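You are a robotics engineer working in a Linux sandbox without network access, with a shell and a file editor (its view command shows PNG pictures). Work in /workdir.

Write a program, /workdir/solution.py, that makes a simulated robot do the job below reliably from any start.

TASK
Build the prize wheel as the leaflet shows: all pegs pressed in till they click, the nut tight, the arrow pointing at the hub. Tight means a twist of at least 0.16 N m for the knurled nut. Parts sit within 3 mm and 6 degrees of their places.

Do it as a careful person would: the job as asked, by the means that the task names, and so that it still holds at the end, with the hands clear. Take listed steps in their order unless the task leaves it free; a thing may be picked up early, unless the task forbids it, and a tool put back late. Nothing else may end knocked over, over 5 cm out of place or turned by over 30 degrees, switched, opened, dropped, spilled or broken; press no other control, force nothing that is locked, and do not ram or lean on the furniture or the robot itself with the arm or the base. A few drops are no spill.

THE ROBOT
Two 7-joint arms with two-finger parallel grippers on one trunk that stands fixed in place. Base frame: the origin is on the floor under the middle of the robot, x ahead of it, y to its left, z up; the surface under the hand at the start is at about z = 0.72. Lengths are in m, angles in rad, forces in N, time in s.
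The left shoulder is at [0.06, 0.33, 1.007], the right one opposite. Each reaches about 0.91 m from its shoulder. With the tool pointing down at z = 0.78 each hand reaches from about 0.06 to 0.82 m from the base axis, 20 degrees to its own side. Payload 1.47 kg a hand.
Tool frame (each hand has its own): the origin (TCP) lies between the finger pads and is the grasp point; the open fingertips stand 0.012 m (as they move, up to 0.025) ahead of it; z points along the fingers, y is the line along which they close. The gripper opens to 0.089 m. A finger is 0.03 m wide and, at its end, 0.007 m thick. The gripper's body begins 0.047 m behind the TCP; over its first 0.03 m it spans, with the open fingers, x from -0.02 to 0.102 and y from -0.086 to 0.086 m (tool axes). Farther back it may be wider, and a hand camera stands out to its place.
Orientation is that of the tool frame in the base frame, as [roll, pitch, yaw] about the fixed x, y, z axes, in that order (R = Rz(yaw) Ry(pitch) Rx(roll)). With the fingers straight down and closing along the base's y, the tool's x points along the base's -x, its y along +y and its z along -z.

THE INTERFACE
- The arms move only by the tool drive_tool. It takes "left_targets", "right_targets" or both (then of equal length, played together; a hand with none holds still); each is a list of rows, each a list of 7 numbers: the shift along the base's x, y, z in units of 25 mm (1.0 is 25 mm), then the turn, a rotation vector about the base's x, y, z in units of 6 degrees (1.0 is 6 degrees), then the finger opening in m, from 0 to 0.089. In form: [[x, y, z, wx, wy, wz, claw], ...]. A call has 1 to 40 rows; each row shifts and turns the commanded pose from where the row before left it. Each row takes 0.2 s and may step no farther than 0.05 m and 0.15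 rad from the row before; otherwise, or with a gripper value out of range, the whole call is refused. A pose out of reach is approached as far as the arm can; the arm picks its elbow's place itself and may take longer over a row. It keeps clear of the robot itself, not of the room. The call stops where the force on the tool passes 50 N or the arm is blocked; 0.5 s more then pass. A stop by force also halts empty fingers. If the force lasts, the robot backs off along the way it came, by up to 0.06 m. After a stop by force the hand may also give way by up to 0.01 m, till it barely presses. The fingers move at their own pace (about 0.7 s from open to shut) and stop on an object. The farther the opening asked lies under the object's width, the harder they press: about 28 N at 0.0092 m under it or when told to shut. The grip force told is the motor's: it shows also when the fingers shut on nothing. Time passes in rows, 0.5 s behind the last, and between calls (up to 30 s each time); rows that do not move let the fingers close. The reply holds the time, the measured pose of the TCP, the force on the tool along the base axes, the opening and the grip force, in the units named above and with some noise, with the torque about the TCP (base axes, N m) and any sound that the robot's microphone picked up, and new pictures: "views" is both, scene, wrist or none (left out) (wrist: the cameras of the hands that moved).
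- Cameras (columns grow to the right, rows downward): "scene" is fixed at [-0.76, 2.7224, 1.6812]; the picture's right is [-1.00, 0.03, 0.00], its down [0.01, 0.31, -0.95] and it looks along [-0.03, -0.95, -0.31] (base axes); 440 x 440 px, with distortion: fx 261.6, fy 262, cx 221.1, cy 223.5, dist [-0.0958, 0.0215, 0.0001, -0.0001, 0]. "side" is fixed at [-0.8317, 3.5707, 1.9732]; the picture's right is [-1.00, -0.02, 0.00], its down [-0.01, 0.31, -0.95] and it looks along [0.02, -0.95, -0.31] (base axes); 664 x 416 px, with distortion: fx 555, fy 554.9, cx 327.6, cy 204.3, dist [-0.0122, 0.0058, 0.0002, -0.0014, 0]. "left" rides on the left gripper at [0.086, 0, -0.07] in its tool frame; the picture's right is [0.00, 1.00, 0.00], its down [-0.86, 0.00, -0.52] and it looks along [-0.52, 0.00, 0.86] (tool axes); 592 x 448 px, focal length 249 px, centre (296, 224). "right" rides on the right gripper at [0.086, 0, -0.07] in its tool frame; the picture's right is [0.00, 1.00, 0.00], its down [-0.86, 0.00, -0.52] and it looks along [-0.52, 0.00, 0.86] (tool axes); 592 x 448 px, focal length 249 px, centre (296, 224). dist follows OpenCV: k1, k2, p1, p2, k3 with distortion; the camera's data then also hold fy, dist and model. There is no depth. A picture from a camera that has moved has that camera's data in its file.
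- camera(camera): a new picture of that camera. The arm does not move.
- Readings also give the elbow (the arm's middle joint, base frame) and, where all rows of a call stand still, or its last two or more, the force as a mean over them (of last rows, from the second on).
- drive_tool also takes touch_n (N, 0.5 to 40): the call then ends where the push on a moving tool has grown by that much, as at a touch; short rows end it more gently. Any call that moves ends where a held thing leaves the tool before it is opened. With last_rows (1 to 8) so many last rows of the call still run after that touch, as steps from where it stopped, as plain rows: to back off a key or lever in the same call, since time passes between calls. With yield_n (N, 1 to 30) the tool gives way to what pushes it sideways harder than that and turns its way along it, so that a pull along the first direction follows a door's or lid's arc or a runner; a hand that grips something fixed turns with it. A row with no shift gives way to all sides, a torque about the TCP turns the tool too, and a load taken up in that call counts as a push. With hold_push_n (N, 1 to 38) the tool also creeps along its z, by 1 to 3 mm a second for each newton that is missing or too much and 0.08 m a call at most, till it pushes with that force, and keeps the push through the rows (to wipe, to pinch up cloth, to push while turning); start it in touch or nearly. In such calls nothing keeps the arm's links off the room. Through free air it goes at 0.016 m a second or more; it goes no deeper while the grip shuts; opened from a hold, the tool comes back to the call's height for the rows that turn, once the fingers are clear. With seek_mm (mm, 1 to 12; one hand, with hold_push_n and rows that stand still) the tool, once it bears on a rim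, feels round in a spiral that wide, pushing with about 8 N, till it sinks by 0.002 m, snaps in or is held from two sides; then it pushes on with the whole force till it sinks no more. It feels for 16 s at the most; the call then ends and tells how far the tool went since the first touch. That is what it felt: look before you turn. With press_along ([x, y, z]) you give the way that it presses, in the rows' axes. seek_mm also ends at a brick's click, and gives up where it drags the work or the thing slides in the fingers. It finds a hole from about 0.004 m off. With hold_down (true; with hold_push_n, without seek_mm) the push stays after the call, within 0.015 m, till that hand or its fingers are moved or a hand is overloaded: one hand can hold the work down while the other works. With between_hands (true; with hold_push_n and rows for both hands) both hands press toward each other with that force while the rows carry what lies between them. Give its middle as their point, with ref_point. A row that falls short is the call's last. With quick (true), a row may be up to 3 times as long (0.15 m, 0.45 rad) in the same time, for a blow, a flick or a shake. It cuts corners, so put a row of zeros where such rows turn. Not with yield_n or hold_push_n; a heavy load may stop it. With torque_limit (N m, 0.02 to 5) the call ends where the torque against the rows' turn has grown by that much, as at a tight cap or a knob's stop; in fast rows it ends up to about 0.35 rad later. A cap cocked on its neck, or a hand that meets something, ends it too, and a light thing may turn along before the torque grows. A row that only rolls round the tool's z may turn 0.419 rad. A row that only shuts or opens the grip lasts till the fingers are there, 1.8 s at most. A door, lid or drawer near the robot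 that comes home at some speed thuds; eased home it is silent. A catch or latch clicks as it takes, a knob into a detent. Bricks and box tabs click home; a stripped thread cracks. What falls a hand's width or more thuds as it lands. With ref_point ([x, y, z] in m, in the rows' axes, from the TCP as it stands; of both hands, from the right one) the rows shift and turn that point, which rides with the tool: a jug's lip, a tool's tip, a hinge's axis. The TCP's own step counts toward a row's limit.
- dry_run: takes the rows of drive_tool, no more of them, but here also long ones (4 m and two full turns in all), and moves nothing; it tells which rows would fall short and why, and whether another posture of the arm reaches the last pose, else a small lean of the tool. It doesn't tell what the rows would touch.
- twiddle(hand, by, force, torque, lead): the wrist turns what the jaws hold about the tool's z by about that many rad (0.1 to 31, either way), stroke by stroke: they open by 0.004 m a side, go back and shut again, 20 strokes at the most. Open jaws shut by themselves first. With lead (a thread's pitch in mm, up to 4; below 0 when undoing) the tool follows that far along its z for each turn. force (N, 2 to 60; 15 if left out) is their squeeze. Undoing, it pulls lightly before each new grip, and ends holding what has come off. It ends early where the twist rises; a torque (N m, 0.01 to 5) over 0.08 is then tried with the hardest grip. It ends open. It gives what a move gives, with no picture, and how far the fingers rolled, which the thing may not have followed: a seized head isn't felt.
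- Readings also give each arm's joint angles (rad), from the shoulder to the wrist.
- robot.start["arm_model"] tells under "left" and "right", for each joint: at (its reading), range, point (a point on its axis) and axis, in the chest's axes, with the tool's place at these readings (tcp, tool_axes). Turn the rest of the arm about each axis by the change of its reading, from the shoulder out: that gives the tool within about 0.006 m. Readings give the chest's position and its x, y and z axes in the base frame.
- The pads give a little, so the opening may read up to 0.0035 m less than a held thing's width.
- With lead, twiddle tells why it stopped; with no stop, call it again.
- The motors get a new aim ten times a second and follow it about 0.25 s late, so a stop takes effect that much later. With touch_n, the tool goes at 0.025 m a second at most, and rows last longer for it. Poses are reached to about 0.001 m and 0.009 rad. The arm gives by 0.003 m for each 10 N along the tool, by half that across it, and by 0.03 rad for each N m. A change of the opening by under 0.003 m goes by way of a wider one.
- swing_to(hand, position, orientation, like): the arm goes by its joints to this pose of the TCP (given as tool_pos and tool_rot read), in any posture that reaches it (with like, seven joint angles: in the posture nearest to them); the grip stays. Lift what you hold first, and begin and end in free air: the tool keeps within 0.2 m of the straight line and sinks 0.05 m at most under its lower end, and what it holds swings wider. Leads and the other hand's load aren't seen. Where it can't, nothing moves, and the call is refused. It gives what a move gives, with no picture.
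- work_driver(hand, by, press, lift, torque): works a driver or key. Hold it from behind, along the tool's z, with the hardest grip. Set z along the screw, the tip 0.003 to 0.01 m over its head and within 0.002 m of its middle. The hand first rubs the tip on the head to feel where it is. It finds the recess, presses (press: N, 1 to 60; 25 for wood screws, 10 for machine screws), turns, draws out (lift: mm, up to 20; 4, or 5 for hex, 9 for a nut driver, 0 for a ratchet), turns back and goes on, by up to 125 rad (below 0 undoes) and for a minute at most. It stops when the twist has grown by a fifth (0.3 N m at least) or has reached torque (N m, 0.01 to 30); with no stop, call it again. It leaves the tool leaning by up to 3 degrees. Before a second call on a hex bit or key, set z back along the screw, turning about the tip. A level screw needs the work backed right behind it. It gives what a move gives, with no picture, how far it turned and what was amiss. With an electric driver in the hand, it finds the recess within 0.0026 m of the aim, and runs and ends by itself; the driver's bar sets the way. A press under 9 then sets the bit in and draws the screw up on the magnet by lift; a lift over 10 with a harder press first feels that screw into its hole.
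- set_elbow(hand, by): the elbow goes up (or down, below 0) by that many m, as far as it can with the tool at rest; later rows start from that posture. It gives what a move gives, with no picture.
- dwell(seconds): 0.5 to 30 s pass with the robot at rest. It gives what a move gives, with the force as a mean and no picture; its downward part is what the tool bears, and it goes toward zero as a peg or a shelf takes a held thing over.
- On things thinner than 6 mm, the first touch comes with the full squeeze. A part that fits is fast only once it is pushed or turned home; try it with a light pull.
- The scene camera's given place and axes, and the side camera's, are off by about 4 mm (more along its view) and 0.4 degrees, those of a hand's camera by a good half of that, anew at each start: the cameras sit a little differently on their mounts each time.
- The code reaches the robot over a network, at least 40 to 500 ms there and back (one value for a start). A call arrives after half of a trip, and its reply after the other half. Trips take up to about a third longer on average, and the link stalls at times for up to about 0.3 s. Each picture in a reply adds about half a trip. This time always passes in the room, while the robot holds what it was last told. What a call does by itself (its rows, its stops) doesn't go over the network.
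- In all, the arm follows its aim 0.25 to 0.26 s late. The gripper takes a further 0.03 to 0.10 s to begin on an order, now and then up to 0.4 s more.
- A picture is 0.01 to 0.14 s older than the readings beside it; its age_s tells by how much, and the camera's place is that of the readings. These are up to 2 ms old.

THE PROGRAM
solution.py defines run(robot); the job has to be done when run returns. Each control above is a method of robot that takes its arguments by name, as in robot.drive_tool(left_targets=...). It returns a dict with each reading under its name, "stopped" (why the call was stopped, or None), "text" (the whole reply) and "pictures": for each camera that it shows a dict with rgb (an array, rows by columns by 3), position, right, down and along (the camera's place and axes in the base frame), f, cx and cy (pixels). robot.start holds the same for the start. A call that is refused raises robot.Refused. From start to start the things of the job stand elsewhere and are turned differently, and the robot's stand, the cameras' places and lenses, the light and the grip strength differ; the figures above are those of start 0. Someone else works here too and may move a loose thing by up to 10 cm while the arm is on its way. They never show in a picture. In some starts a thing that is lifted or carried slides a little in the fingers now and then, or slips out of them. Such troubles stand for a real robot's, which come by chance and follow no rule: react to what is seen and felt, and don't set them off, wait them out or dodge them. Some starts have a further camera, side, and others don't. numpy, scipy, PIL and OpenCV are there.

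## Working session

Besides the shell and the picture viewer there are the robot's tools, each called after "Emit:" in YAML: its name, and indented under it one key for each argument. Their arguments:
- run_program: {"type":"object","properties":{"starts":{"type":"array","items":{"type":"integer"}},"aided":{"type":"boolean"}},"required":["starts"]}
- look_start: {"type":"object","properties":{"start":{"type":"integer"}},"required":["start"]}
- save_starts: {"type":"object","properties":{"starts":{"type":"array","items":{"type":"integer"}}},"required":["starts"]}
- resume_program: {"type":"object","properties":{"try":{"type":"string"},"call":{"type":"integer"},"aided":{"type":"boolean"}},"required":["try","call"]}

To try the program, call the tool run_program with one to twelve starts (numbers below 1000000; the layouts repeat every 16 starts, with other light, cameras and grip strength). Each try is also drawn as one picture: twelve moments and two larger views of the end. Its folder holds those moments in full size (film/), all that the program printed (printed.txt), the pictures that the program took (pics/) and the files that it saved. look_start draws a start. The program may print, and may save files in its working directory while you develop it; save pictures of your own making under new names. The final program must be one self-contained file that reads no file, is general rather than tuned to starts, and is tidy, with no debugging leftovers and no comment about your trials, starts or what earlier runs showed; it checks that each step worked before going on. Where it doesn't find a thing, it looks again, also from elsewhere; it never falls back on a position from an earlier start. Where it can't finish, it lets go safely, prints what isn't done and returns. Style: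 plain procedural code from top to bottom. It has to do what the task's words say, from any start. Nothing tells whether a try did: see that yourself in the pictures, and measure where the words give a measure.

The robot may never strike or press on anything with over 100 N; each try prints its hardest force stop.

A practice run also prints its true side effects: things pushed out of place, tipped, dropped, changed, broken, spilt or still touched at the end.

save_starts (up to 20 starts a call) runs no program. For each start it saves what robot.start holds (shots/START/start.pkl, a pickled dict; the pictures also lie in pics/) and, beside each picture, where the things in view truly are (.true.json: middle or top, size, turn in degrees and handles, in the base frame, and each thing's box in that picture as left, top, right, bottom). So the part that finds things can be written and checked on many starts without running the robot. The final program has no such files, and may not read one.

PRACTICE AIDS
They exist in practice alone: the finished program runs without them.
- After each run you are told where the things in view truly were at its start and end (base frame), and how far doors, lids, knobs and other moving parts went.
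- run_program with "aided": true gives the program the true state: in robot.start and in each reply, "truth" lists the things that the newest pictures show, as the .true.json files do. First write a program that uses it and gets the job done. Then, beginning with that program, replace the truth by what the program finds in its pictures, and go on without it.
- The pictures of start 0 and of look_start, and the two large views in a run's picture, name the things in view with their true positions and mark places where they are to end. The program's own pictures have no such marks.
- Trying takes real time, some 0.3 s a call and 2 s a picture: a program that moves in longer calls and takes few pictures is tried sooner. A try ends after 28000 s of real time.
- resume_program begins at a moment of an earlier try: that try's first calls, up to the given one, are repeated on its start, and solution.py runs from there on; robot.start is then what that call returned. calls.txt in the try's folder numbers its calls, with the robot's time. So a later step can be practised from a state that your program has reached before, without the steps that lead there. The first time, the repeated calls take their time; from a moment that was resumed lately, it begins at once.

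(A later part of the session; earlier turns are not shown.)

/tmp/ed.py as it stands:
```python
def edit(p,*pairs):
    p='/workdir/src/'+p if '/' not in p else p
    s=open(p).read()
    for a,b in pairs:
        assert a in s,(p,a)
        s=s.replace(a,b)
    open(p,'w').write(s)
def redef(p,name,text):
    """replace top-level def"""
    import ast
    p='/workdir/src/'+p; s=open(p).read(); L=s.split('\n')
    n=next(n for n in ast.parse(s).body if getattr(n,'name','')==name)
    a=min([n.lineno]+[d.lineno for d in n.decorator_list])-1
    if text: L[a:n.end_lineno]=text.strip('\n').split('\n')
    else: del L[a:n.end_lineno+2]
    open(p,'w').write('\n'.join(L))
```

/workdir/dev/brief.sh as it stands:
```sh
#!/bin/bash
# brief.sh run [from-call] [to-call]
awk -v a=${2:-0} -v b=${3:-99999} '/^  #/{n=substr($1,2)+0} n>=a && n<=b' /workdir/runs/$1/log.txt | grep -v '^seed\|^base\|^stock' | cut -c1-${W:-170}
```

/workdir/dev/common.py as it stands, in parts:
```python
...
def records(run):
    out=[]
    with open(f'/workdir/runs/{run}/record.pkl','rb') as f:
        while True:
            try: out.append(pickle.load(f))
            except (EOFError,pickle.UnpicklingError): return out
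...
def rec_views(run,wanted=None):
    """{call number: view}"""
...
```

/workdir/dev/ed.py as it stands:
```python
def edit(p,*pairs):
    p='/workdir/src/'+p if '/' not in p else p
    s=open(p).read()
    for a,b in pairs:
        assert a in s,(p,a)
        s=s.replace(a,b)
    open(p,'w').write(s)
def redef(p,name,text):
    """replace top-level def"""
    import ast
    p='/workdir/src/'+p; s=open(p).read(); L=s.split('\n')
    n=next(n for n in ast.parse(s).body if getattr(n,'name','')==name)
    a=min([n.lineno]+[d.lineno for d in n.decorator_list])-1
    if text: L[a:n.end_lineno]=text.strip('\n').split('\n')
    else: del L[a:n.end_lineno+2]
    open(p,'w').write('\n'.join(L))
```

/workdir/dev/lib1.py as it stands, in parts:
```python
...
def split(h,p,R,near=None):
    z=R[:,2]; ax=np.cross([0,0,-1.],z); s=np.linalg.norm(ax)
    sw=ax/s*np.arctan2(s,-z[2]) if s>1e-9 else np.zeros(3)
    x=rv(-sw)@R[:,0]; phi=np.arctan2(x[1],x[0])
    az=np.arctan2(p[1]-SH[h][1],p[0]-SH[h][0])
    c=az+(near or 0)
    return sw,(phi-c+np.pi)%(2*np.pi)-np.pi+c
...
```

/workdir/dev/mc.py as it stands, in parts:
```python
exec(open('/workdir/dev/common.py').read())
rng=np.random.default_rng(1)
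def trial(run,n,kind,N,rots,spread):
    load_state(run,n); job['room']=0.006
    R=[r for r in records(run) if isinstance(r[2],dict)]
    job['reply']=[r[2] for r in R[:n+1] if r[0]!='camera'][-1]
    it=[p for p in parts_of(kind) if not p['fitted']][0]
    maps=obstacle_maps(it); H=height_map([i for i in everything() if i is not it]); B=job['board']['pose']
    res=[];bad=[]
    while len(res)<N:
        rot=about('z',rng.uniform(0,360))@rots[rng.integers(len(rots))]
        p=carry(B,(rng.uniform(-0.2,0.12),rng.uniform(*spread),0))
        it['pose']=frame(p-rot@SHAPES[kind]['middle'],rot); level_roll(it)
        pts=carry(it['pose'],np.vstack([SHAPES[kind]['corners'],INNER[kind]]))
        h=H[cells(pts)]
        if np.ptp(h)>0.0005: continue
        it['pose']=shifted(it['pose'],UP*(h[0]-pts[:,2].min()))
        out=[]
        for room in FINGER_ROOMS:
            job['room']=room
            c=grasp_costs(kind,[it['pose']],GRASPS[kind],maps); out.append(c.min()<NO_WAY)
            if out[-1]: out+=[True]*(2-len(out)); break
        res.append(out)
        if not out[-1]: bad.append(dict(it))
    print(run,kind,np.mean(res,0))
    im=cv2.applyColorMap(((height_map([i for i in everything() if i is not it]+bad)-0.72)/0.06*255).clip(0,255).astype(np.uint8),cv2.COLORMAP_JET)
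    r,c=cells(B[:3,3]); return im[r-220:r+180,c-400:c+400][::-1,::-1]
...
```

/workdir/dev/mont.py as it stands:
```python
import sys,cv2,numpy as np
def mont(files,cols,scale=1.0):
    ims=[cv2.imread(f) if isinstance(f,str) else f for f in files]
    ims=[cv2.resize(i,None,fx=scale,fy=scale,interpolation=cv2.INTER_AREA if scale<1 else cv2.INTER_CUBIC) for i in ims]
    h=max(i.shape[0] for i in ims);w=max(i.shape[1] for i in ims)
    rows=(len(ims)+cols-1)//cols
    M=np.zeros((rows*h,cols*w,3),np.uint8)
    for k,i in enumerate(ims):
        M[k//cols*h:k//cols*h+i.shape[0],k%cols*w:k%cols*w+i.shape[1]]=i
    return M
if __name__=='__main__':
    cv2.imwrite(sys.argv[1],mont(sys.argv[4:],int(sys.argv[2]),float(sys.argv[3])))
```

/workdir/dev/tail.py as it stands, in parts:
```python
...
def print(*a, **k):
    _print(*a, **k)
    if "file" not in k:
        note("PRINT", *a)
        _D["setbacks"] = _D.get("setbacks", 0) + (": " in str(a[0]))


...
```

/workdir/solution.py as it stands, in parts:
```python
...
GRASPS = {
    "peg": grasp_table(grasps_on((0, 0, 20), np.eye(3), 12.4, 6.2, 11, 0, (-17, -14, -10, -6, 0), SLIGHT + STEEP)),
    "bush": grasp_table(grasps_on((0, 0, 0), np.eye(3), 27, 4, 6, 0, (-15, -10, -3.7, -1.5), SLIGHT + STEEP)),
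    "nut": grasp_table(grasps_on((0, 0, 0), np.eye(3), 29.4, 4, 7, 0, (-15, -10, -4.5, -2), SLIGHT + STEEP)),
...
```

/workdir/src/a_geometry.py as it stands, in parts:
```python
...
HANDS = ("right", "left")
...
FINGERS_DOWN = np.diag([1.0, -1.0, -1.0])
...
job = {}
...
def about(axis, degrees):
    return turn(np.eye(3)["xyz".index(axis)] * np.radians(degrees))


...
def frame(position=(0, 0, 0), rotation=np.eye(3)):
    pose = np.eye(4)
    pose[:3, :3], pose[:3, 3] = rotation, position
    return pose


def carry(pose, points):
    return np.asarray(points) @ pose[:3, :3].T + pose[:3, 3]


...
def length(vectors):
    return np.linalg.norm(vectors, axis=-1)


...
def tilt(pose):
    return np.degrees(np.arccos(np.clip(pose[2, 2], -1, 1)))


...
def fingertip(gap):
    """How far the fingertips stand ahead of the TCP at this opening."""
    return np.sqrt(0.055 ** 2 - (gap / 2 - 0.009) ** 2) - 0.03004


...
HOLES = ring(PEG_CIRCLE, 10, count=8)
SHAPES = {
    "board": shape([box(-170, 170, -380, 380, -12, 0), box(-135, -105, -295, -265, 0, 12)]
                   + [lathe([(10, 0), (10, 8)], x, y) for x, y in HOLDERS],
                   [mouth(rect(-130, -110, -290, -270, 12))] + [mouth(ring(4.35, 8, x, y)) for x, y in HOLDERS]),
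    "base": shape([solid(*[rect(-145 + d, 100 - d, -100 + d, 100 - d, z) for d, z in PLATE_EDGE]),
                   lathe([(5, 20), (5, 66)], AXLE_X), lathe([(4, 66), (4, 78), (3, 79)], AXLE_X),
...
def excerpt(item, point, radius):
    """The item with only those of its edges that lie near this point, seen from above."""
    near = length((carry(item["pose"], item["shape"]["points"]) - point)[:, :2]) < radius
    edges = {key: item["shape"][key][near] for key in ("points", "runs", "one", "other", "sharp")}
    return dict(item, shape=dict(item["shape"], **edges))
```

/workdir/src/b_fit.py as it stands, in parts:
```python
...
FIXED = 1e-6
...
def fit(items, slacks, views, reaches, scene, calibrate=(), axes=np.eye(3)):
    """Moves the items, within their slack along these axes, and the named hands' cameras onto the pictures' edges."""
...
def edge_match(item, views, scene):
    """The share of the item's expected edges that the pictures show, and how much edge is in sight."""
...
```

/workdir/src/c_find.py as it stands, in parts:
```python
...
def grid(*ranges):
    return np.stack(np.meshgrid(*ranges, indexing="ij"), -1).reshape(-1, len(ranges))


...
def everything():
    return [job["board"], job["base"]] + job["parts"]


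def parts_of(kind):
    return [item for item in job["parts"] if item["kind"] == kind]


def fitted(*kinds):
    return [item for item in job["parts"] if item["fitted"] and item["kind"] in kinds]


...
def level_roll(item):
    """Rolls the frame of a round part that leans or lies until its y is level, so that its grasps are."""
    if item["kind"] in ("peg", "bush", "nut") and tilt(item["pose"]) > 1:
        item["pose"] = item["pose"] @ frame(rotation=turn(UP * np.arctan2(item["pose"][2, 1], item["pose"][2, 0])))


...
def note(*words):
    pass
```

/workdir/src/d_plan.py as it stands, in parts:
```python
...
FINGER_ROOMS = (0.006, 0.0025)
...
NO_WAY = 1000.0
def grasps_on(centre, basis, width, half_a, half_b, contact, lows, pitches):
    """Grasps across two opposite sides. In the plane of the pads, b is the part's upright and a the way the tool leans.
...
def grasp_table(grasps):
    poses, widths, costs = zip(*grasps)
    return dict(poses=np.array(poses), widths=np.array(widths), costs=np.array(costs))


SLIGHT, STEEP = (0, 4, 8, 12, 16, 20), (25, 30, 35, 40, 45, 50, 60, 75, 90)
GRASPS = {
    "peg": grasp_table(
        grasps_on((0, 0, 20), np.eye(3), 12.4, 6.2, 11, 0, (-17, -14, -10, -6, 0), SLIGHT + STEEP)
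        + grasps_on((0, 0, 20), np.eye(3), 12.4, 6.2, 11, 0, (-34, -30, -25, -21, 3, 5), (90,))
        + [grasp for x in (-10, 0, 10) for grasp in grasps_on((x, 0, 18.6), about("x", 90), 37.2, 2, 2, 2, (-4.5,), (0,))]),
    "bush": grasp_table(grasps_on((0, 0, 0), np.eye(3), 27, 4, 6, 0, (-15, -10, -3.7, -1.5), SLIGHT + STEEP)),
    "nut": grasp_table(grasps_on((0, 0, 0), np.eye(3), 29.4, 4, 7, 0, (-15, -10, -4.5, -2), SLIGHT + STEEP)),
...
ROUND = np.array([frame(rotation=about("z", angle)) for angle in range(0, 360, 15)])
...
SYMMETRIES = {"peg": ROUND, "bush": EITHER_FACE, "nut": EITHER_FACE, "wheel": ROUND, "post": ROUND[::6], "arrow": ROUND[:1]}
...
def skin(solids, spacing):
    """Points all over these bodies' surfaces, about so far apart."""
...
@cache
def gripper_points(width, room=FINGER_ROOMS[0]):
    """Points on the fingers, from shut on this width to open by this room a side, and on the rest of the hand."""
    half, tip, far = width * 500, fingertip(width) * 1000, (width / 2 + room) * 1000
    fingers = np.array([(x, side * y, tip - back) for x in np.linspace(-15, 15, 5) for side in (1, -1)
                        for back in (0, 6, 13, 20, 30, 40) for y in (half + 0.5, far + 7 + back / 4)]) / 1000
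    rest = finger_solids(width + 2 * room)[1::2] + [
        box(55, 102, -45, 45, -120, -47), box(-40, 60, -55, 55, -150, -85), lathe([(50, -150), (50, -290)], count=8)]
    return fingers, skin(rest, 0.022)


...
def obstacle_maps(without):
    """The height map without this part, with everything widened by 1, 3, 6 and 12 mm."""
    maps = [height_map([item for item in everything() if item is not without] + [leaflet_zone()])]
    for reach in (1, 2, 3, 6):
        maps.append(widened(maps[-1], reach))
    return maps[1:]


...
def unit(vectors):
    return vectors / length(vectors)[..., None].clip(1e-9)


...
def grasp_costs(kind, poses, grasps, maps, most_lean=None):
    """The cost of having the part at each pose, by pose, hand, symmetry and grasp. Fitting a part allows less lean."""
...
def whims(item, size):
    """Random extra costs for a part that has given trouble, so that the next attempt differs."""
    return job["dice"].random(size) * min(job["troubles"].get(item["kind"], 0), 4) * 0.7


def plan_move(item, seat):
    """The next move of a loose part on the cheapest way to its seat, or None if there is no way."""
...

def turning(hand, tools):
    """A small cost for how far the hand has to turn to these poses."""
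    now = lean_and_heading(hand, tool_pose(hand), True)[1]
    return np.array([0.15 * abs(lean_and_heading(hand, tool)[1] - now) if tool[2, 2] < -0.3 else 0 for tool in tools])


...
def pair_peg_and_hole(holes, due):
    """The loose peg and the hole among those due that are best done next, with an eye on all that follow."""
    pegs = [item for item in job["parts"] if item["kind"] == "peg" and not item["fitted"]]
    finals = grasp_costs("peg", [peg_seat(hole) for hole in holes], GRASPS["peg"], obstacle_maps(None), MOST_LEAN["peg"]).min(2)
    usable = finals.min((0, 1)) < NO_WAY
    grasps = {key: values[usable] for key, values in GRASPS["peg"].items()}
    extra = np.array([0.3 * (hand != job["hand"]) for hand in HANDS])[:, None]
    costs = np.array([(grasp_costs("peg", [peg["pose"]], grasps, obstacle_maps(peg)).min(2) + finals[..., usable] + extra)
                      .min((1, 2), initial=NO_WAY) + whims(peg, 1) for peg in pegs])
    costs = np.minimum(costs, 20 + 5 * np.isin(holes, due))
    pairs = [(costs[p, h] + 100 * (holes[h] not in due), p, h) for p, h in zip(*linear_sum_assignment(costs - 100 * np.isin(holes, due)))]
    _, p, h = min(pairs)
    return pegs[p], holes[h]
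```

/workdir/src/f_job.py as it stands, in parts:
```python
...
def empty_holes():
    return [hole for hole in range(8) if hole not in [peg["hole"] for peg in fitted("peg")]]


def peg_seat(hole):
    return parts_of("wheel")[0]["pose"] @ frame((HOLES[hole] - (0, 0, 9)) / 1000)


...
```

View /tmp/o.png

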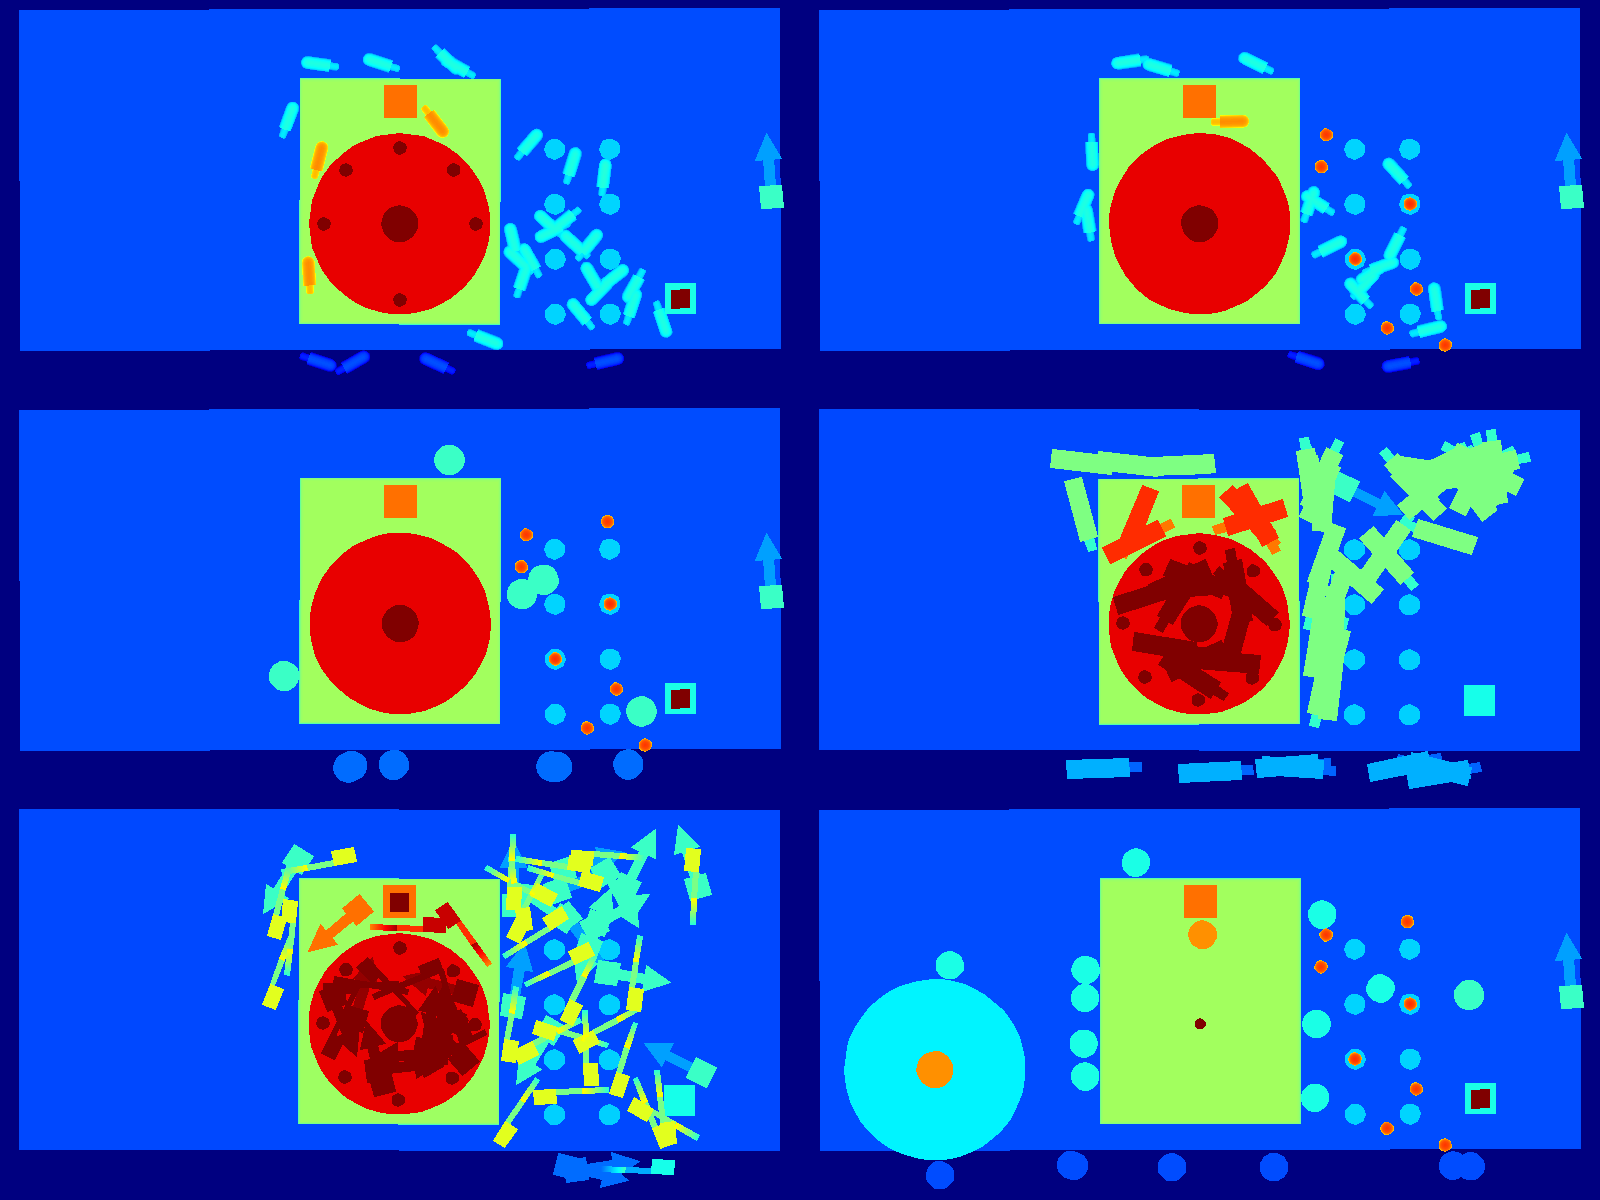

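```bash
cd /workdir/dev && cat > /tmp/e4.py <<'EOF'
from ed import *
edit('d_plan.py',
('''    "peg": grasp_table(
        grasps_on((0, 0, 20), np.eye(3), 12.4, 6.2, 11, 0, (-17, -14, -10, -6, 0), SLIGHT + STEEP)
        + grasps_on((0, 0, 20), np.eye(3), 12.4, 6.2, 11, 0, (-34, -30, -25, -21, 3, 5), (90,))
        + [grasp for x in (-10, 0, 10) for grasp in grasps_on((x, 0, 18.6), about("x", 90), 37.2, 2, 2, 2, (-4.5,), (0,))]),
''','''    "peg": grasp_table(grasps_on((0, 0, 20), np.eye(3), 12.4, 6.2, 11, 0, (-17, -14, -10, -6, 0), SLIGHT + STEEP)),
'''),
('''@cache
def gripper_points(''','''@cache
def pinches(kind):
    """Every way, on a grid, to pinch the part across one of its axes, however little of it the pads get."""
    points, grasps = skin(SHAPES[kind]["solids"], 0.0015), []
    for basis in [np.eye(3), about("x", 90)] + [about("z", 90)] * (kind == "arrow"):
        for rotation in [basis @ about("y", pitch) @ FINGERS_DOWN for pitch in range(0, 360, 15)]:
            local, middle = points @ rotation, SHAPES[kind]["middle"] @ rotation
            low, high = local.min(0), local.max(0)
            depths = np.arange(high[2] - 0.0017, low[2] + 0.003, -0.0025)
            for x, z in grid(np.arange(low[0] - 0.011, high[0] + 0.012, 0.004), depths[depths < low[2] + 0.045]):
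                beyond = np.maximum(np.abs(local[:, 0] - x) - 0.015, local[:, 2] - z)
                covered, held = local[beyond < 0.0005, 1], local[(beyond < -0.002) & (local[:, 2] > z - 0.035), 1]
                if len(held) > 8 and np.ptp(covered) - np.ptp(held) < 0.0007:
                    width, touching = round(np.ptp(held), 3), min((held < held.min() + 0.0005).sum(), (held > held.max() - 0.0005).sum())
                    tool = frame(rotation @ (x, (held.min() + held.max()) / 2, z - fingertip(width)), rotation)
                    cost = 10 / np.sqrt(touching) + 40 * np.hypot(x - middle[0], z - 0.008 - middle[2])
                    grasps += [(tool @ flip, width, cost) for flip in ROUND[::12]]
    return grasp_table(grasps)


@cache
def gripper_points('''),
('''def turning(hand, tools):''','''def plan_pinch(item):
    """Any pinch that gets a part out of an awkward place, with the fingers less far open if need be, or None."""
    kind, maps = item["kind"], obstacle_maps(item)
    for room in FINGER_ROOMS if kind != "wheel" else ():
        job["room"], grasps = room, pinches(kind)
        costs = grasp_costs(kind, [item["pose"]], grasps, maps)[0]
        costs += whims(item, costs.shape)
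        side, symmetry, index = np.unravel_index(costs.argmin(), costs.shape)
        if costs.min() < NO_WAY:
            grasp = SYMMETRIES[kind][symmetry] @ grasps["poses"][index]
            note("pinch", kind, HANDS[side], costs.min().round(2), grasps["widths"][index], room, "lean", round(180 - tilt(item["pose"] @ grasp)))
            return dict(hand=HANDS[side], grasp=grasp, width=grasps["widths"][index], goal=None)
    return None


def turning(hand, tools):'''),
('''                      .min((1, 2), initial=NO_WAY) + whims(peg, 1) for peg in pegs])
    costs = np.minimum(costs, 20 + 5 * np.isin(holes, due))
''','''                      .min((1, 2), initial=NO_WAY) for peg in pegs])
    costs = np.minimum(costs, 20 + 5 * np.isin(holes, due)) + whims(pegs[0], costs.shape)
'''))
edit('mc.py'.join(['/workdir/dev/','']),('''        for room in FINGER_ROOMS:
            job['room']=room
            c=grasp_costs(kind,[it['pose']],GRASPS[kind],maps); out.append(c.min()<NO_WAY)
            if out[-1]: out+=[True]*(2-len(out)); break
''','''        for room,G in ((0.006,GRASPS[kind]),(0.006,pinches(kind)),(0.0025,pinches(kind))):
            job['room']=room
            c=grasp_costs(kind,[it['pose']],G,maps); out.append(c.min()<NO_WAY)
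            if out[-1]: out+=[True]*(3-len(out)); break
'''),("    res=[];bad=[]","    res=[];bad=[]; t=time.time(); print(len(pinches(kind)['widths']),set(pinches(kind)['widths'].tolist()),time.time()-t)"))
EOF
PYTHONPATH=. python /tmp/e4.py && time python mc.py
```

```text
4154 {0.012, 0.007, 0.006, 0.037} 0.6518309116363525
013_start7 peg [0.62   0.9833 0.9867]
4154 {0.012, 0.007, 0.006, 0.037} 0.0006573200225830078
013_start7 peg [0.6967 0.9667 0.98  ]
9428 {0.029, 0.014, 0.028} 1.0582551956176758
013_start7 nut [0.93  0.995 0.995]
13482 {0.017, 0.062, 0.074, 0.009, 0.008, 0.018} 2.0418076515197754
013_start11 post [0.645 0.99  0.99 ]
18914 {0.075, 0.014, 0.026, 0.01, 0.022, 0.025, 0.005, 0.021} 1.6062891483306885
013_start11 arrow [0.635 1.    1.   ]
8414 {0.027, 0.012, 0.026} 0.8279547691345215
013_start7 bush [0.89 1.   1.  ]
real	1m53.262s
user	1m42.953s
sys	0m5.846s
```

View /tmp/o.png

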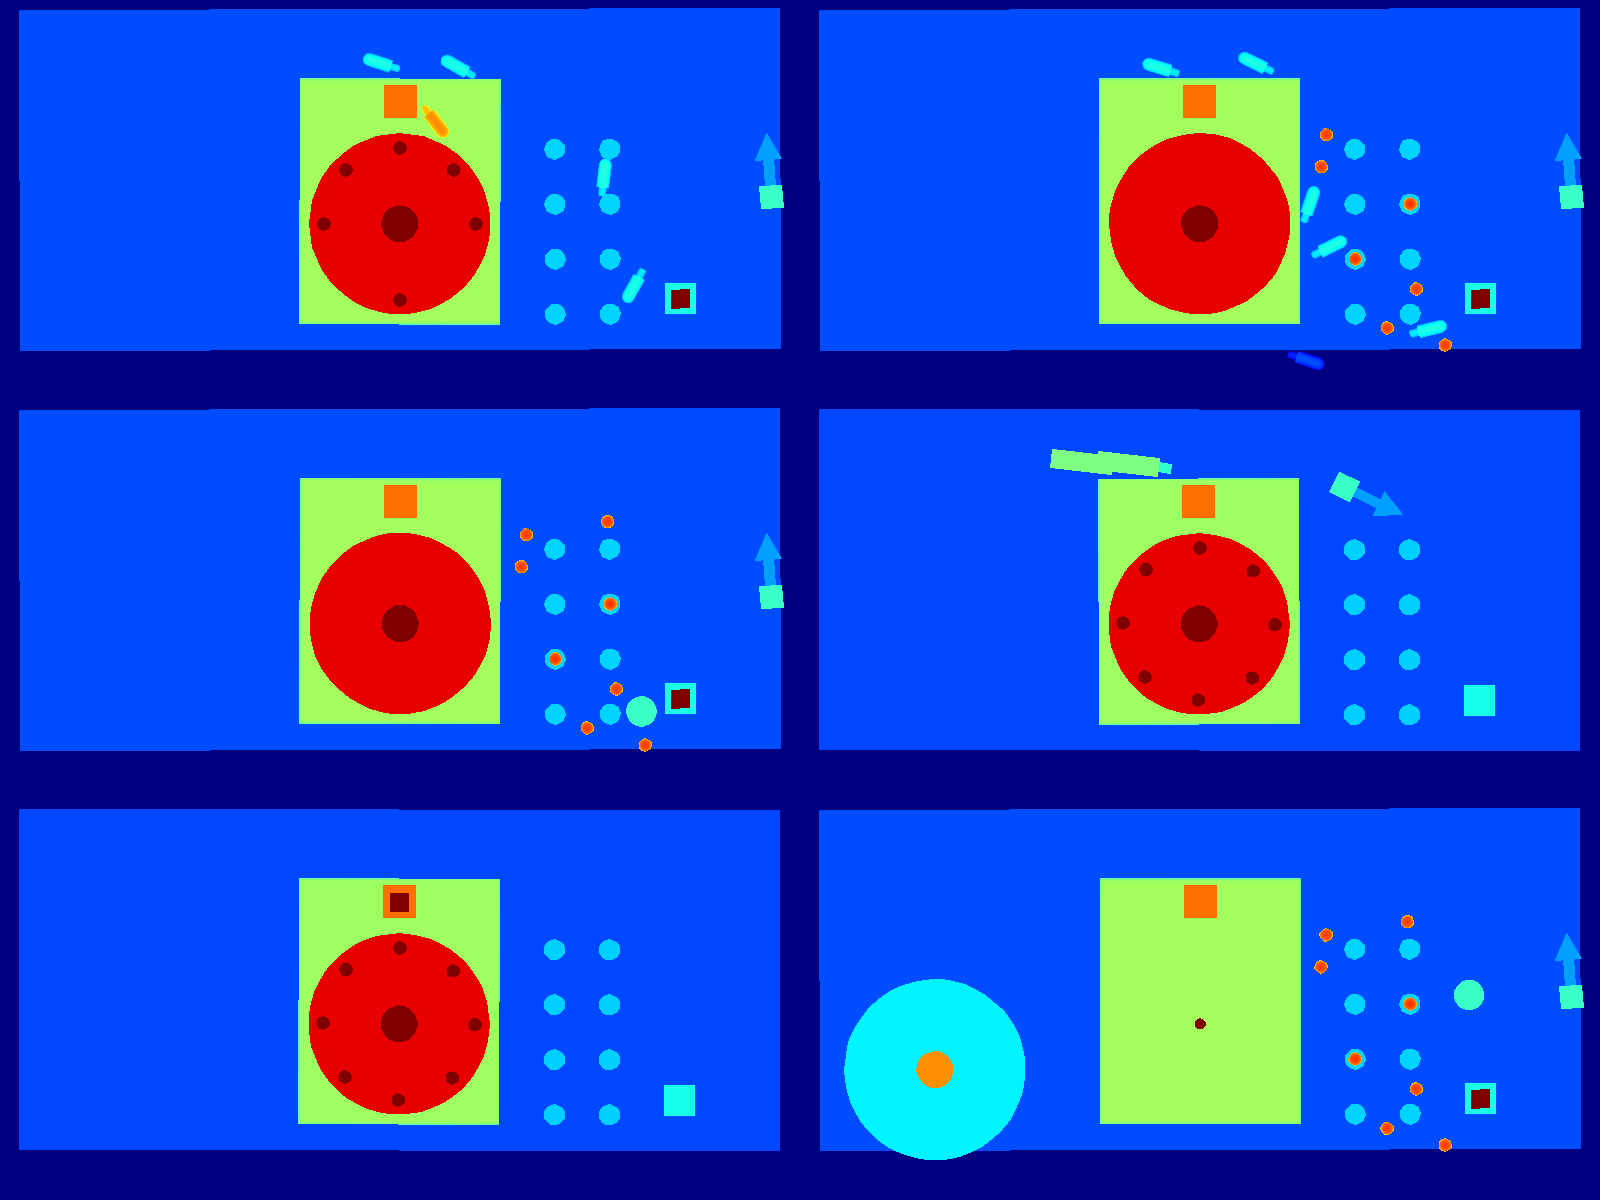

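```bash
cd /workdir/dev && cat >> common.py <<'EOF'
_ls2=load_state
def load_state(run,n):
    _ls2(run,n); job.setdefault('room',0.006)
    R=[r for r in records(run) if isinstance(r[2],dict)]
    job['reply']=[r[2] for r in R[:n+1] if r[0]!='camera'][-1]
EOF
cat > /tmp/d.py <<'EOF'
exec(open('/workdir/dev/common.py').read())
note=lambda *a: print(*a)
for run,n in (('013_start0',393),('013_start7',399)):
    load_state(run,n)
    it=[p for p in parts_of('peg') if not p['fitted']][0]; level_roll(it)
    print(plan_move(it,peg_seat(empty_holes()[0])) is None, plan_pinch(it) is None)
EOF
python /tmp/d.py; cd ..;  W=150 dev/brief.sh 013_start0 288 393 | grep -v 'camera\|quick\|^miss\|^  #\|^wheel\|^press' | sed -e 's/; peg.*//' | grep -v 'truth: [a-z]' | head -50
```

```text
pinch peg left 3.6 0.012 0.006 lean 15
True False
plan peg right cost 11.65 to [ 0.639 -0.164  0.732] 0 lean 29 pitch 60
pinch peg right 2.25 0.012 0.006 lean 14
False False
PRINT peg fitted
===== peg call 288 cpu 45
plan peg right cost 0.66 to seat 0 lean 0 pitch 0
hover peg 0.77 [ 0.17 -0.04  0.  ]
gripped peg 0.0126 27.3 [-0.4  0.6 20.2]
in hand peg 0.73 [-0.07  0.28  0.03] [-0.  -0.2  0. ]
in hand peg 0.75 [-0.28  0.3  -0.12] [-0.1 -1.1  0. ]
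seat [0.4861 0.0886 0.765 ] [-0.22  0.09  0.  ] 0.0
plunge depth 3.4 [-0.3 -0.6]
PRINT peg fitted
===== peg call 320 cpu 47
plan peg right cost 0.16 to seat 0 lean 0 pitch 0
hover peg 0.87 [0.12 0.05 0.  ]
gripped peg 0.0127 28.4 [-0.1 -0.7 19.3]
in hand peg 0.75 [-0.2   0.1  -0.11] [-0. -0. -0.]
in hand peg 0.76 [-0.13  0.12 -0.53] [-0.  -0.9 -0. ]
seat [0.5064 0.1423 0.765 ] [-0.17 -0.1   0.  ] 0.0
plunge depth 2.0 [-1.2 -1.1]
in hand peg 0.75 [-0.04  0.11  0.01] [ 0.  -0.1 -0. ]
in hand peg 0.75 [-0.02  0.13 -0.25] [-0.  -0.8 -0. ]
seat [0.5109 0.1466 0.765 ] [-0.01 -0.03 -0.  ] 0.0
plunge depth 2.0 [-1.  -1.3]
in hand peg 0.72 [-0.15  0.01 -0.05] [-0.  -0.1 -0. ]
in hand peg 0.76 [-0.22  0.03 -0.53] [-0.1 -1.4 -0. ]
seat [0.5131 0.1486 0.765 ] [-0.07 -0.05  0.  ] 0.0
plunge depth 2.3 [-0.4 -0.5]
in hand peg 0.71 [-0.19  0.03 -0.09] [-0.  -0.1 -0. ]
in hand peg 0.75 [-0.25  0.08 -0.63] [-0.1 -1.4 -0. ]
seat [0.5159 0.1509 0.765 ] [-0.19  0.    0.  ] 0.0
plunge depth 2.4 [-0.6 -0.5]
in hand peg 0.75 [0.07 0.19 0.09] [-0.  -0.1  0. ]
in hand peg 0.75 [ 0.09  0.19 -0.09] [-0.  -0.7 -0. ]
seat [0.5175 0.152  0.765 ] [0.04 0.27 0.  ] 0.0
plunge depth 4.4 [ 0.2 -0.4]
turn back 8.3
PRINT peg fitted
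===== peg call 393 cpu 50
PRINT Setback: no way to grasp the peg
```

```bash
cd /workdir && W=140 dev/brief.sh 013_start0 326 385 | grep -v 'in hand' | sed -e 's/; peg.*//' -e 's/ g 0\.[0-9]* [0-9.]*//' | grep -v 'truth: [a-z]' | head -100
```

```text
  #326 443.8 drive r 1  [ 0.6758 -0.0981  0.7703] [-180.     0.   -50.3] F [-0.3, -0.8, 0.3] 
gripped peg 0.0127 28.4 [-0.1 -0.7 19.3]
  #327 448.0 drive r 17  [0.5047 0.1445 0.8272] [-179.9   -0.3  -43.4] F [-0.4, 0.3, 0.0] 
  #328 448.8 drive r 1  [0.5073 0.143  0.8266] [179.9   0.1 -42.9] F [0.0, 0.8, -0.5] 
  #329 camera r pic 33
wheel 0.48 396 [0.5623 0.0909 0.764 ] -87.6
seat [0.5064 0.1423 0.765 ] [-0.17 -0.1   0.  ] 0.0
  #330 450.0 drive r 1  [0.5069 0.1415 0.817 ] [-179.6   -0.4  -42.4] F [0.5, -0.1, -0.5] 
miss [-0.68  0.59 -3.6 ] [-0.   0.5  0.2]
  #331 450.8 drive r 1  [0.5059 0.1418 0.8126] [179.9   0.1 -42.4] F [0.3, 0.1, -0.8] 
miss [0.77 0.29 0.79] [-0.  -0.2  0.2]
  #332 451.6 drive r 1  [0.5067 0.1416 0.8121] [179.9   0.1 -42.5] F [-0.5, 0.7, -0.4] 
miss [-0.03  0.49  1.29] [-0.  -0.2  0.3]
  #333 452.4 drive r 1  [0.5071 0.1414 0.8133] [-179.8   -0.3  -42. ] F [0.5, 0.1, -0.2] 
miss [-0.75  0.72  0.1 ] [ 0.   0.3 -0.2]
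  #334 453.2 drive r 1  [0.5072 0.1415 0.8131] [-179.8   -0.3  -42. ] F [0.5, -0.1, 0.4] 
miss [-0.85  0.62  0.3 ] [ 0.   0.3 -0.2]
  #335 454.0 drive r 1  [0.5071 0.1427 0.813 ] [-179.8   -0.3  -42.4] F [0.1, -0.6, 0.8] 
miss [-0.75 -0.58  0.4 ] [0.  0.3 0.2]
  #336 454.8 drive r 1  [0.5071 0.1427 0.8143] [179.9   0.1 -42.5] F [-0.3, 0.1, -0.3] 
miss [-0.43 -0.61 -0.91] [-0.  -0.2  0.3]
  #337 455.6 drive r 1  [0.506  0.1428 0.8132] [-179.7    0.4  -41.9] F [0.5, 0.2, 0.0] 
miss [ 0.66 -1.01  0.19] [-0.5 -0.2 -0.4]
  #338 456.4 drive r 1  [0.5072 0.1415 0.8131] [179.9   0.1 -42.5] F [-0.3, 0.3, 0.8] 
miss [-0.55  0.61  0.29] [ 0.  -0.2  0.3]
  #339 457.2 drive r 1  [0.5072 0.1415 0.8133] [179.9   0.1 -42.4] F [-0.8, 0.4, 0.2] 
miss [-0.55  0.61  0.09] [ 0.  -0.2  0.2]
  #340 458.0 drive r 1  [0.5068 0.1419 0.8137] [180.   -0.4 -42. ] F [-0.8, 1.0, -0.5] 
miss [-0.43  0.36 -0.3 ] [ 0.3  0.3 -0.2]
  #341 458.8 drive r 1  [0.5065 0.1418 0.8132] [-179.8   -0.3  -42. ] F [-0.2, 0.3, -0.5] 
miss [-0.15  0.32  0.2 ] [ 0.   0.3 -0.2]
  #342 460.0 drive r 3  [0.5065 0.1418 0.8132] [-179.8   -0.3  -42. ] F [-0.1, -1.2, -0.1] 
  #343 460.8 drive r 1  [0.5077 0.1432 0.8102] [-179.5   -0.4  -42. ] F [-0.8, -0.3, 5.7] 
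plunge depth 2.0 [-1.2 -1.1]
  #344 461.6 drive r 1  [0.5072 0.1429 0.8103] [-179.5   -0.4  -42. ] F [0.3, -0.2, 4.8] 
  #345 462.4 drive r 1  [0.5067 0.1428 0.8104] [-179.7   -0.4  -42. ] F [0.1, -0.4, 3.2] 
  #346 463.2 drive r 1  [0.5056 0.1428 0.8104] [-179.8   -0.3  -42. ] F [-0.1, 0.0, 1.2] 
  #347 464.6 drive r 4 {'touch_n': 18} [0.5053 0.1424 0.8261] [-179.8   -0.3  -41.9] F [-0.2, -0.6, -0.7] 
  #348 camera r pic 34
wheel 0.52 393 [0.5622 0.0905 0.764 ] -92.6
seat [0.5109 0.1466 0.765 ] [-0.01 -0.03 -0.  ] 0.0
  #349 465.9 drive r 1  [0.5115 0.1465 0.8165] [179.9   0.1 -47.2] F [1.0, -0.1, -0.4] 
miss [-0.11 -0.06 -3.09] [-0.1 -0.3  0. ]
  #350 466.7 drive r 1  [0.5117 0.1467 0.8139] [179.9   0.1 -47.7] F [-1.6, -0.3, 0.1] 
miss [-0.31 -0.26 -0.49] [-0.1 -0.3  0.6]
  #351 467.5 drive r 1  [0.5116 0.1466 0.8129] [-179.7   -0.3  -47.1] F [0.6, 0.4, 0.5] 
miss [-0.58 -0.15  0.51] [-0.1  0.3 -0.1]
  #352 468.3 drive r 1  [0.5107 0.1469 0.8134] [-179.7   -0.3  -47.2] F [0.3, -0.3, -0.1] 
miss [ 0.32 -0.45  0.01] [-0.1  0.3  0. ]
  #353 469.1 drive r 1  [0.5112 0.1466 0.8138] [179.9  -0.7 -47.2] F [0.1, 0.1, -0.9] 
miss [-0.17  0.23 -0.39] [0.5 0.3 0. ]
  #354 470.3 drive r 3  [0.511  0.1467 0.8137] [179.9  -0.6 -47.2] F [0.5, 0.1, 0.6] 
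  #355 471.1 drive r 1  [0.5122 0.1478 0.8102] [-179.8   -0.6  -47.2] F [-1.1, -0.3, 5.0] 
plunge depth 2.0 [-1.  -1.3]
  #356 471.9 drive r 1  [0.5122 0.1478 0.8103] [-179.8   -0.6  -47.2] F [-0.6, -0.7, 3.7] 
  #357 472.6 drive r 1  [0.511  0.1472 0.8104] [-179.8   -0.7  -47.2] F [0.5, -0.3, 2.3] 
  #358 474.1 drive r 4 {'touch_n': 18} [0.5115 0.1466 0.8243] [180.   -0.6 -47.2] F [-0.1, 0.9, -0.1] 
  #359 camera r pic 35
wheel 0.54 396 [0.5624 0.0907 0.764 ] -94.6
seat [0.5131 0.1486 0.765 ] [-0.07 -0.05  0.  ] 0.0
  #360 475.3 drive r 1  [0.5131 0.1477 0.8159] [179.8  -0.4 -49.3] F [-0.2, 0.0, 0.1] 
miss [ 0.42  0.92 -2.54] [ 0.3 -0.1  0.1]
  #361 476.1 drive r 1  [0.5136 0.1481 0.8133] [-179.8    0.   -49.3] F [-0.5, -0.8, 0.0] 
miss [-0.11  0.14  0.06] [-0.3 -0.   0.1]
  #362 477.3 drive r 3  [0.5134 0.148  0.8131] [-179.9    0.   -49.3] F [0.5, 0.1, 0.6] 
  #363 478.1 drive r 1  [0.5139 0.1489 0.8099] [-179.7    0.   -49.4] F [0.0, -0.2, 3.9] 
plunge depth 2.3 [-0.4 -0.5]
  #364 478.9 drive r 1  [0.514  0.1489 0.8099] [-179.6    0.   -49.3] F [0.5, 0.2, 4.3] 
  #365 479.7 drive r 1  [0.5136 0.1486 0.81  ] [-179.7    0.   -49.3] F [-0.8, 0.0, 2.7] 
  #366 481.3 drive r 5 {'touch_n': 18} [0.5124 0.1488 0.8245] [-179.9    0.   -49.3] F [-1.1, 0.9, -0.5] 
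  #367 camera r pic 36
wheel 0.51 390 [0.5623 0.0907 0.764 ] -97.3
seat [0.5159 0.1509 0.765 ] [-0.19  0.    0.  ] 0.0
  #368 482.4 drive r 1  [0.5162 0.1504 0.816 ] [179.8  -0.4 -51.9] F [-0.5, -0.8, 0.0] 
miss [ 0.11  0.38 -2.73] [ 0.3 -0.1 -0. ]
  #369 483.3 drive r 1  [0.5162 0.1511 0.8139] [179.8  -0.4 -51.8] F [-0.5, -0.3, 0.6] 
miss [ 0.11 -0.32 -0.63] [ 0.3 -0.1 -0.2]
  #370 484.4 drive r 3  [0.5161 0.1512 0.8137] [179.8  -0.4 -51.8] F [0.2, -0.6, -0.1] 
  #371 485.2 drive r 1  [0.5168 0.1511 0.8097] [180.   -0.3 -51.8] F [-0.2, 0.3, 5.3] 
plunge depth 2.4 [-0.6 -0.5]
  #372 486.1 drive r 1  [0.5173 0.1515 0.8099] [179.9  -0.4 -51.9] F [0.6, -0.4, 2.5] 
  #373 486.8 drive r 1  [0.5174 0.1515 0.8099] [-180.    -0.4  -51.9] F [-0.2, -1.0, 3.3] 
  #374 487.6 drive r 1  [0.5165 0.1509 0.8101] [179.9  -0.4 -51.8] F [0.6, 0.8, 2.1] 
  #375 489.0 drive r 4 {'touch_n': 18} [0.5169 0.1506 0.8245] [179.9  -0.4 -51.8] F [0.0, 0.2, -0.6] 
  #376 camera r pic 37
wheel 0.55 398 [0.5626 0.0908 0.764 ] -98.6
seat [0.5175 0.152  0.765 ] [0.04 0.27 0.  ] 0.0
  #377 490.2 drive r 1  [0.5187 0.1529 0.8168] [-179.8   -0.1  -53.2] F [-0.3, -0.1, -0.3] 
miss [-0.57 -0.92 -3.44] [-0.3 -0.1  0. ]
  #378 491.0 drive r 1  [0.5186 0.1514 0.8135] [-179.9   -0.1  -53.2] F [0.8, 0.0, -0.9] 
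miss [-0.41  0.62 -0.14] [-0.2 -0.1  0. ]
  #379 491.8 drive r 1  [0.5183 0.1523 0.8141] [179.8  -0.5 -53.2] F [0.0, -0.2, -0.1] 
miss [-0.11  0.05 -0.74] [ 0.3 -0.1 -0. ]
  #380 493.0 drive r 3  [0.5179 0.1525 0.8138] [179.8  -0.5 -53.2] F [0.4, -0.4, -0.1] 
  #381 493.8 drive r 1  [0.5179 0.1526 0.8078] [179.9  -0.5 -53.2] F [-0.7, 0.5, 3.2] 
plunge depth 4.4 [ 0.2 -0.4]
press 4.6 [ 0.2 -0.4] [ 0.2 -0.1 -0. ] [-1.1  0.9  3.3]
  #382 494.6 drive r 1  [0.5174 0.1521 0.8075] [-179.8   -0.5  -53.2] F [0.1, 0.4, 3.9] 
press 4.3 [0.7 0.1] [ 0.   0.2 -0. ] [-0.3  0.8  4. ]
  #383 495.4 drive r 1  [0.518  0.1524 0.8064] [-179.8   -0.4  -53.2] F [-1.0, -0.1, 4.5] 
```

```bash
cd /workdir/dev && cat > /tmp/f.py <<'EOF'
exec(open('/workdir/dev/common.py').read())
for s in (0,4,7,11):
    run=f'013_start{s}'
    log=open(f'/workdir/runs/{run}/log.txt').read().split('\n')
    todo=[]
    for i,l in enumerate(log):
        if l.startswith('====='): st=int(l.split()[3]); kind=l.split()[1]
        if l.startswith('  #') and 'camera' in l: cam=int(l.split()[0][1:])
        if l.startswith('wheel ') and '[' in l: wl=l
        if l.startswith('seat'): seat=np.array(l[l.index('[')+1:l.index(']')].split(),float)
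        if l.startswith('plunge') and kind=='peg': todo.append((st,cam,float(l.split()[2]),seat,float(wl.split()[-1])))
    load_state(run,todo[0][0]); V=rec_views(run,{t[1] for t in todo})
    for st,cam,depth,seat,yaw in todo:
        load_state(run,st); v=V[cam]; w=parts_of('wheel')[0]
        w['pose'][:3,:3]=about('z',yaw)
        others=[i for i in everything() if i['kind'] not in('wheel','peg')]
        a=dict(w); fit([a],[(0.002,0.002,FIXED,FIXED,FIXED,0.1)],[v],(8,5,3,2,2),others); sa=edge_match(a,[v],others)[0]
        b=dict(a); fit([b],[(0.002,0.002,FIXED,0.015,0.015,0.1)],[v],(4,3,2,2),others); sb=edge_match(b,[v],others)[0]
        hole=np.argmin([length(carry(a['pose'],h/1000)[:2]-seat[:2]) for h in HOLES])
        res=[]
        for x in (a,b):
            p=carry(x['pose'],HOLES[hole]/1000); near=excerpt(x,p,0.008)
            fit([near],[(0.0004,0.0004,FIXED,FIXED,FIXED,FIXED)],[v],(3,2,2),[i for i in job['parts'] if i is not w])
            res.append(carry(near['pose'],HOLES[hole]/1000))
        rad=unit((res[0]-a['pose'][:3,3])*(1,1,0)); tx=v['tool'][:3,0]
        d=(res[1]-res[0])*1000
        print(s,cam,'hole',hole,'n',len(fitted('peg')),'depth',depth,'camdir',round(np.degrees(np.arctan2(np.cross(rad,tx)[2],rad@tx))),'score',round(sa,2),round(sb,2),'tilt',np.degrees(b['pose'][:2,2]).round(2),'dx',round(d@tx,2),'dz',round(d[2],2))
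EOF
python /tmp/f.py
```

```text
0 134 hole 0 n 0 depth 3.8 camdir 135 score 0.6 0.59 tilt [-0.06 -0.05] dx -0.04 dz -0.07
0 160 hole 1 n 1 depth 1.7 camdir 91 score 0.62 0.62 tilt [0.1 0.2] dx 0.11 dz 0.09
0 170 hole 1 n 1 depth 3.6 camdir 87 score 0.63 0.63 tilt [0.1  0.14] dx 0.09 dz 0.03
0 196 hole 2 n 2 depth 1.4 camdir 15 score 0.58 0.62 tilt [0.66 0.55] dx -0.6 dz -0.91
0 208 hole 2 n 2 depth 1.4 camdir 8 score 0.6 0.62 tilt [0.6  0.53] dx -0.6 dz -0.9
0 220 hole 2 n 2 depth 3.9 camdir 12 score 0.58 0.6 tilt [0.51 0.55] dx -0.49 dz -0.83
0 243 hole 3 n 3 depth 3.6 camdir -31 score 0.56 0.59 tilt [0.49 0.29] dx -0.37 dz -0.72
0 265 hole 4 n 4 depth 4.2 camdir -76 score 0.54 0.57 tilt [0.34 0.19] dx 0.01 dz -0.23
0 296 hole 6 n 5 depth 3.4 camdir 133 score 0.57 0.57 tilt [-0.01 -0.23] dx 0.02 dz -0.03
0 329 hole 5 n 6 depth 2.0 camdir 180 score 0.51 0.54 tilt [-0.33 -0.01] dx -0.05 dz -0.32
0 348 hole 5 n 6 depth 2.0 camdir -174 score 0.53 0.56 tilt [-0.32 -0.02] dx 0.07 dz -0.27
0 359 hole 5 n 6 depth 2.3 camdir -178 score 0.54 0.55 tilt [-0.23 -0.05] dx -0.03 dz -0.15
0 367 hole 5 n 6 depth 2.4 camdir -177 score 0.56 0.57 tilt [-0.2  -0.07] dx -0.04 dz -0.09
0 376 hole 5 n 6 depth 4.4 camdir -178 score 0.55 0.56 tilt [-0.07  0.17] dx -0.07 dz -0.23
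4 135 hole 0 n 0 depth 1.9 camdir 135 score 0.54 0.59 tilt [-0.49  0.18] dx -0.13 dz 0.24
4 147 hole 0 n 0 depth 3.9 camdir 138 score 0.55 0.59 tilt [-0.75 -0.22] dx -0.26 dz -0.35
4 176 hole 3 n 1 depth 4.3 camdir -29 score 0.62 0.65 tilt [0.48 0.4 ] dx -0.16 dz -0.83
4 295 hole 1 n 2 depth 4.1 camdir -75 score 0.56 0.56 tilt [-0.11  0.08] dx 0.13 dz 0.17
4 330 hole 2 n 3 depth 4.4 camdir -15 score 0.63 0.65 tilt [ 0.41 -0.22] dx -0.21 dz -0.53
4 355 hole 4 n 4 depth 4.1 camdir -107 score 0.54 0.55 tilt [ 0.43 -0.06] dx 0.5 dz 0.11
4 386 hole 7 n 5 depth 4.2 camdir 121 score 0.57 0.57 tilt [-0.55  0.43] dx -0.18 dz -0.13
4 410 hole 6 n 6 depth 4.3 camdir 167 score 0.48 0.52 tilt [-0.16  0.08] dx -0.26 dz -0.21
4 436 hole 6 n 7 depth 4.4 camdir 153 score 0.59 0.63 tilt [ 0.53 -0.25] dx -0.14 dz 0.72
4 453 hole 5 n 7 depth 4.1 camdir -166 score 0.48 0.5 tilt [ 0.33 -0.17] dx -0.03 dz 0.47
7 172 hole 3 n 0 depth 3.7 camdir 0 score 0.65 0.65 tilt [0.3  0.23] dx -0.14 dz -0.49
7 212 hole 1 n 1 depth 1.6 camdir 45 score 0.67 0.71 tilt [0.51 0.06] dx -0.01 dz -0.44
7 228 hole 1 n 1 depth 3.6 camdir 40 score 0.64 0.69 tilt [0.57 0.12] dx 0.0 dz -0.5
7 255 hole 0 n 2 depth 3.8 camdir 91 score 0.62 0.64 tilt [ 0.21 -0.16] dx -0.05 dz -0.21
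7 282 hole 2 n 3 depth 2.1 camdir 32 score 0.64 0.67 tilt [ 0.32 -0.11] dx -0.06 dz -0.43
7 302 hole 2 n 3 depth 4.0 camdir 28 score 0.64 0.67 tilt [0.44 0.08] dx -0.01 dz -0.58
7 324 hole 4 n 4 depth 4.8 camdir -90 score 0.59 0.59 tilt [ 0.34 -0.15] dx 0.31 dz 0.19
7 350 hole 6 n 5 depth 4.5 camdir 179 score 0.57 0.61 tilt [-0.29  0.12] dx -0.07 dz -0.39
7 374 hole 5 n 6 depth 1.5 camdir 164 score 0.5 0.53 tilt [0.17 0.48] dx -0.01 dz -0.27
7 382 hole 5 n 6 depth 3.4 camdir 167 score 0.48 0.51 tilt [-0.14  0.37] dx 0.07 dz -0.48
11 191 hole 0 n 0 depth 3.7 camdir 150 score 0.56 0.57 tilt [ 0.15 -0.22] dx -0.16 dz -0.29
11 212 hole 1 n 1 depth 1.2 camdir 90 score 0.61 0.62 tilt [-0.06  0.27] dx 0.23 dz 0.31
11 223 hole 1 n 1 depth 3.4 camdir 94 score 0.6 0.6 tilt [0.06 0.17] dx 0.1 dz 0.11
11 252 hole 3 n 2 depth 3.9 camdir -28 score 0.65 0.64 tilt [0.13 0.01] dx 0.03 dz -0.13
11 317 hole 2 n 3 depth 3.8 camdir -120 score 0.65 0.66 tilt [-0.02  0.16] dx 0.03 dz 0.02
11 347 hole 4 n 4 depth 4.3 camdir 149 score 0.54 0.55 tilt [-0.14  0.24] dx -0.05 dz -0.32
11 371 hole 6 n 5 depth 4.3 camdir 88 score 0.55 0.58 tilt [ 0.1  -0.09] dx 0.16 dz 0.13
11 395 hole 5 n 6 depth 3.8 camdir -149 score 0.51 0.55 tilt [ 0.33 -0.43] dx 0.19 dz 0.71
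11 422 hole 7 n 7 depth 4.4 camdir 120 score 0.58 0.6 tilt [-0.3  -0.22] dx -0.19 dz -0.49
```

```bash
cd /workdir && grep -h 'in hand' runs/01[23]_*/log.txt | tr -d '[]' | awk 'NR%2==1{a=$4} NR%2==0{ if ($3!="peg" || $4-a>0.07 || a<0.5) print $3,a,$4,"|",$5,$6,$7,"|",$9}' | sort | column -t | head -70
```

```text
bash: column: command not found
```

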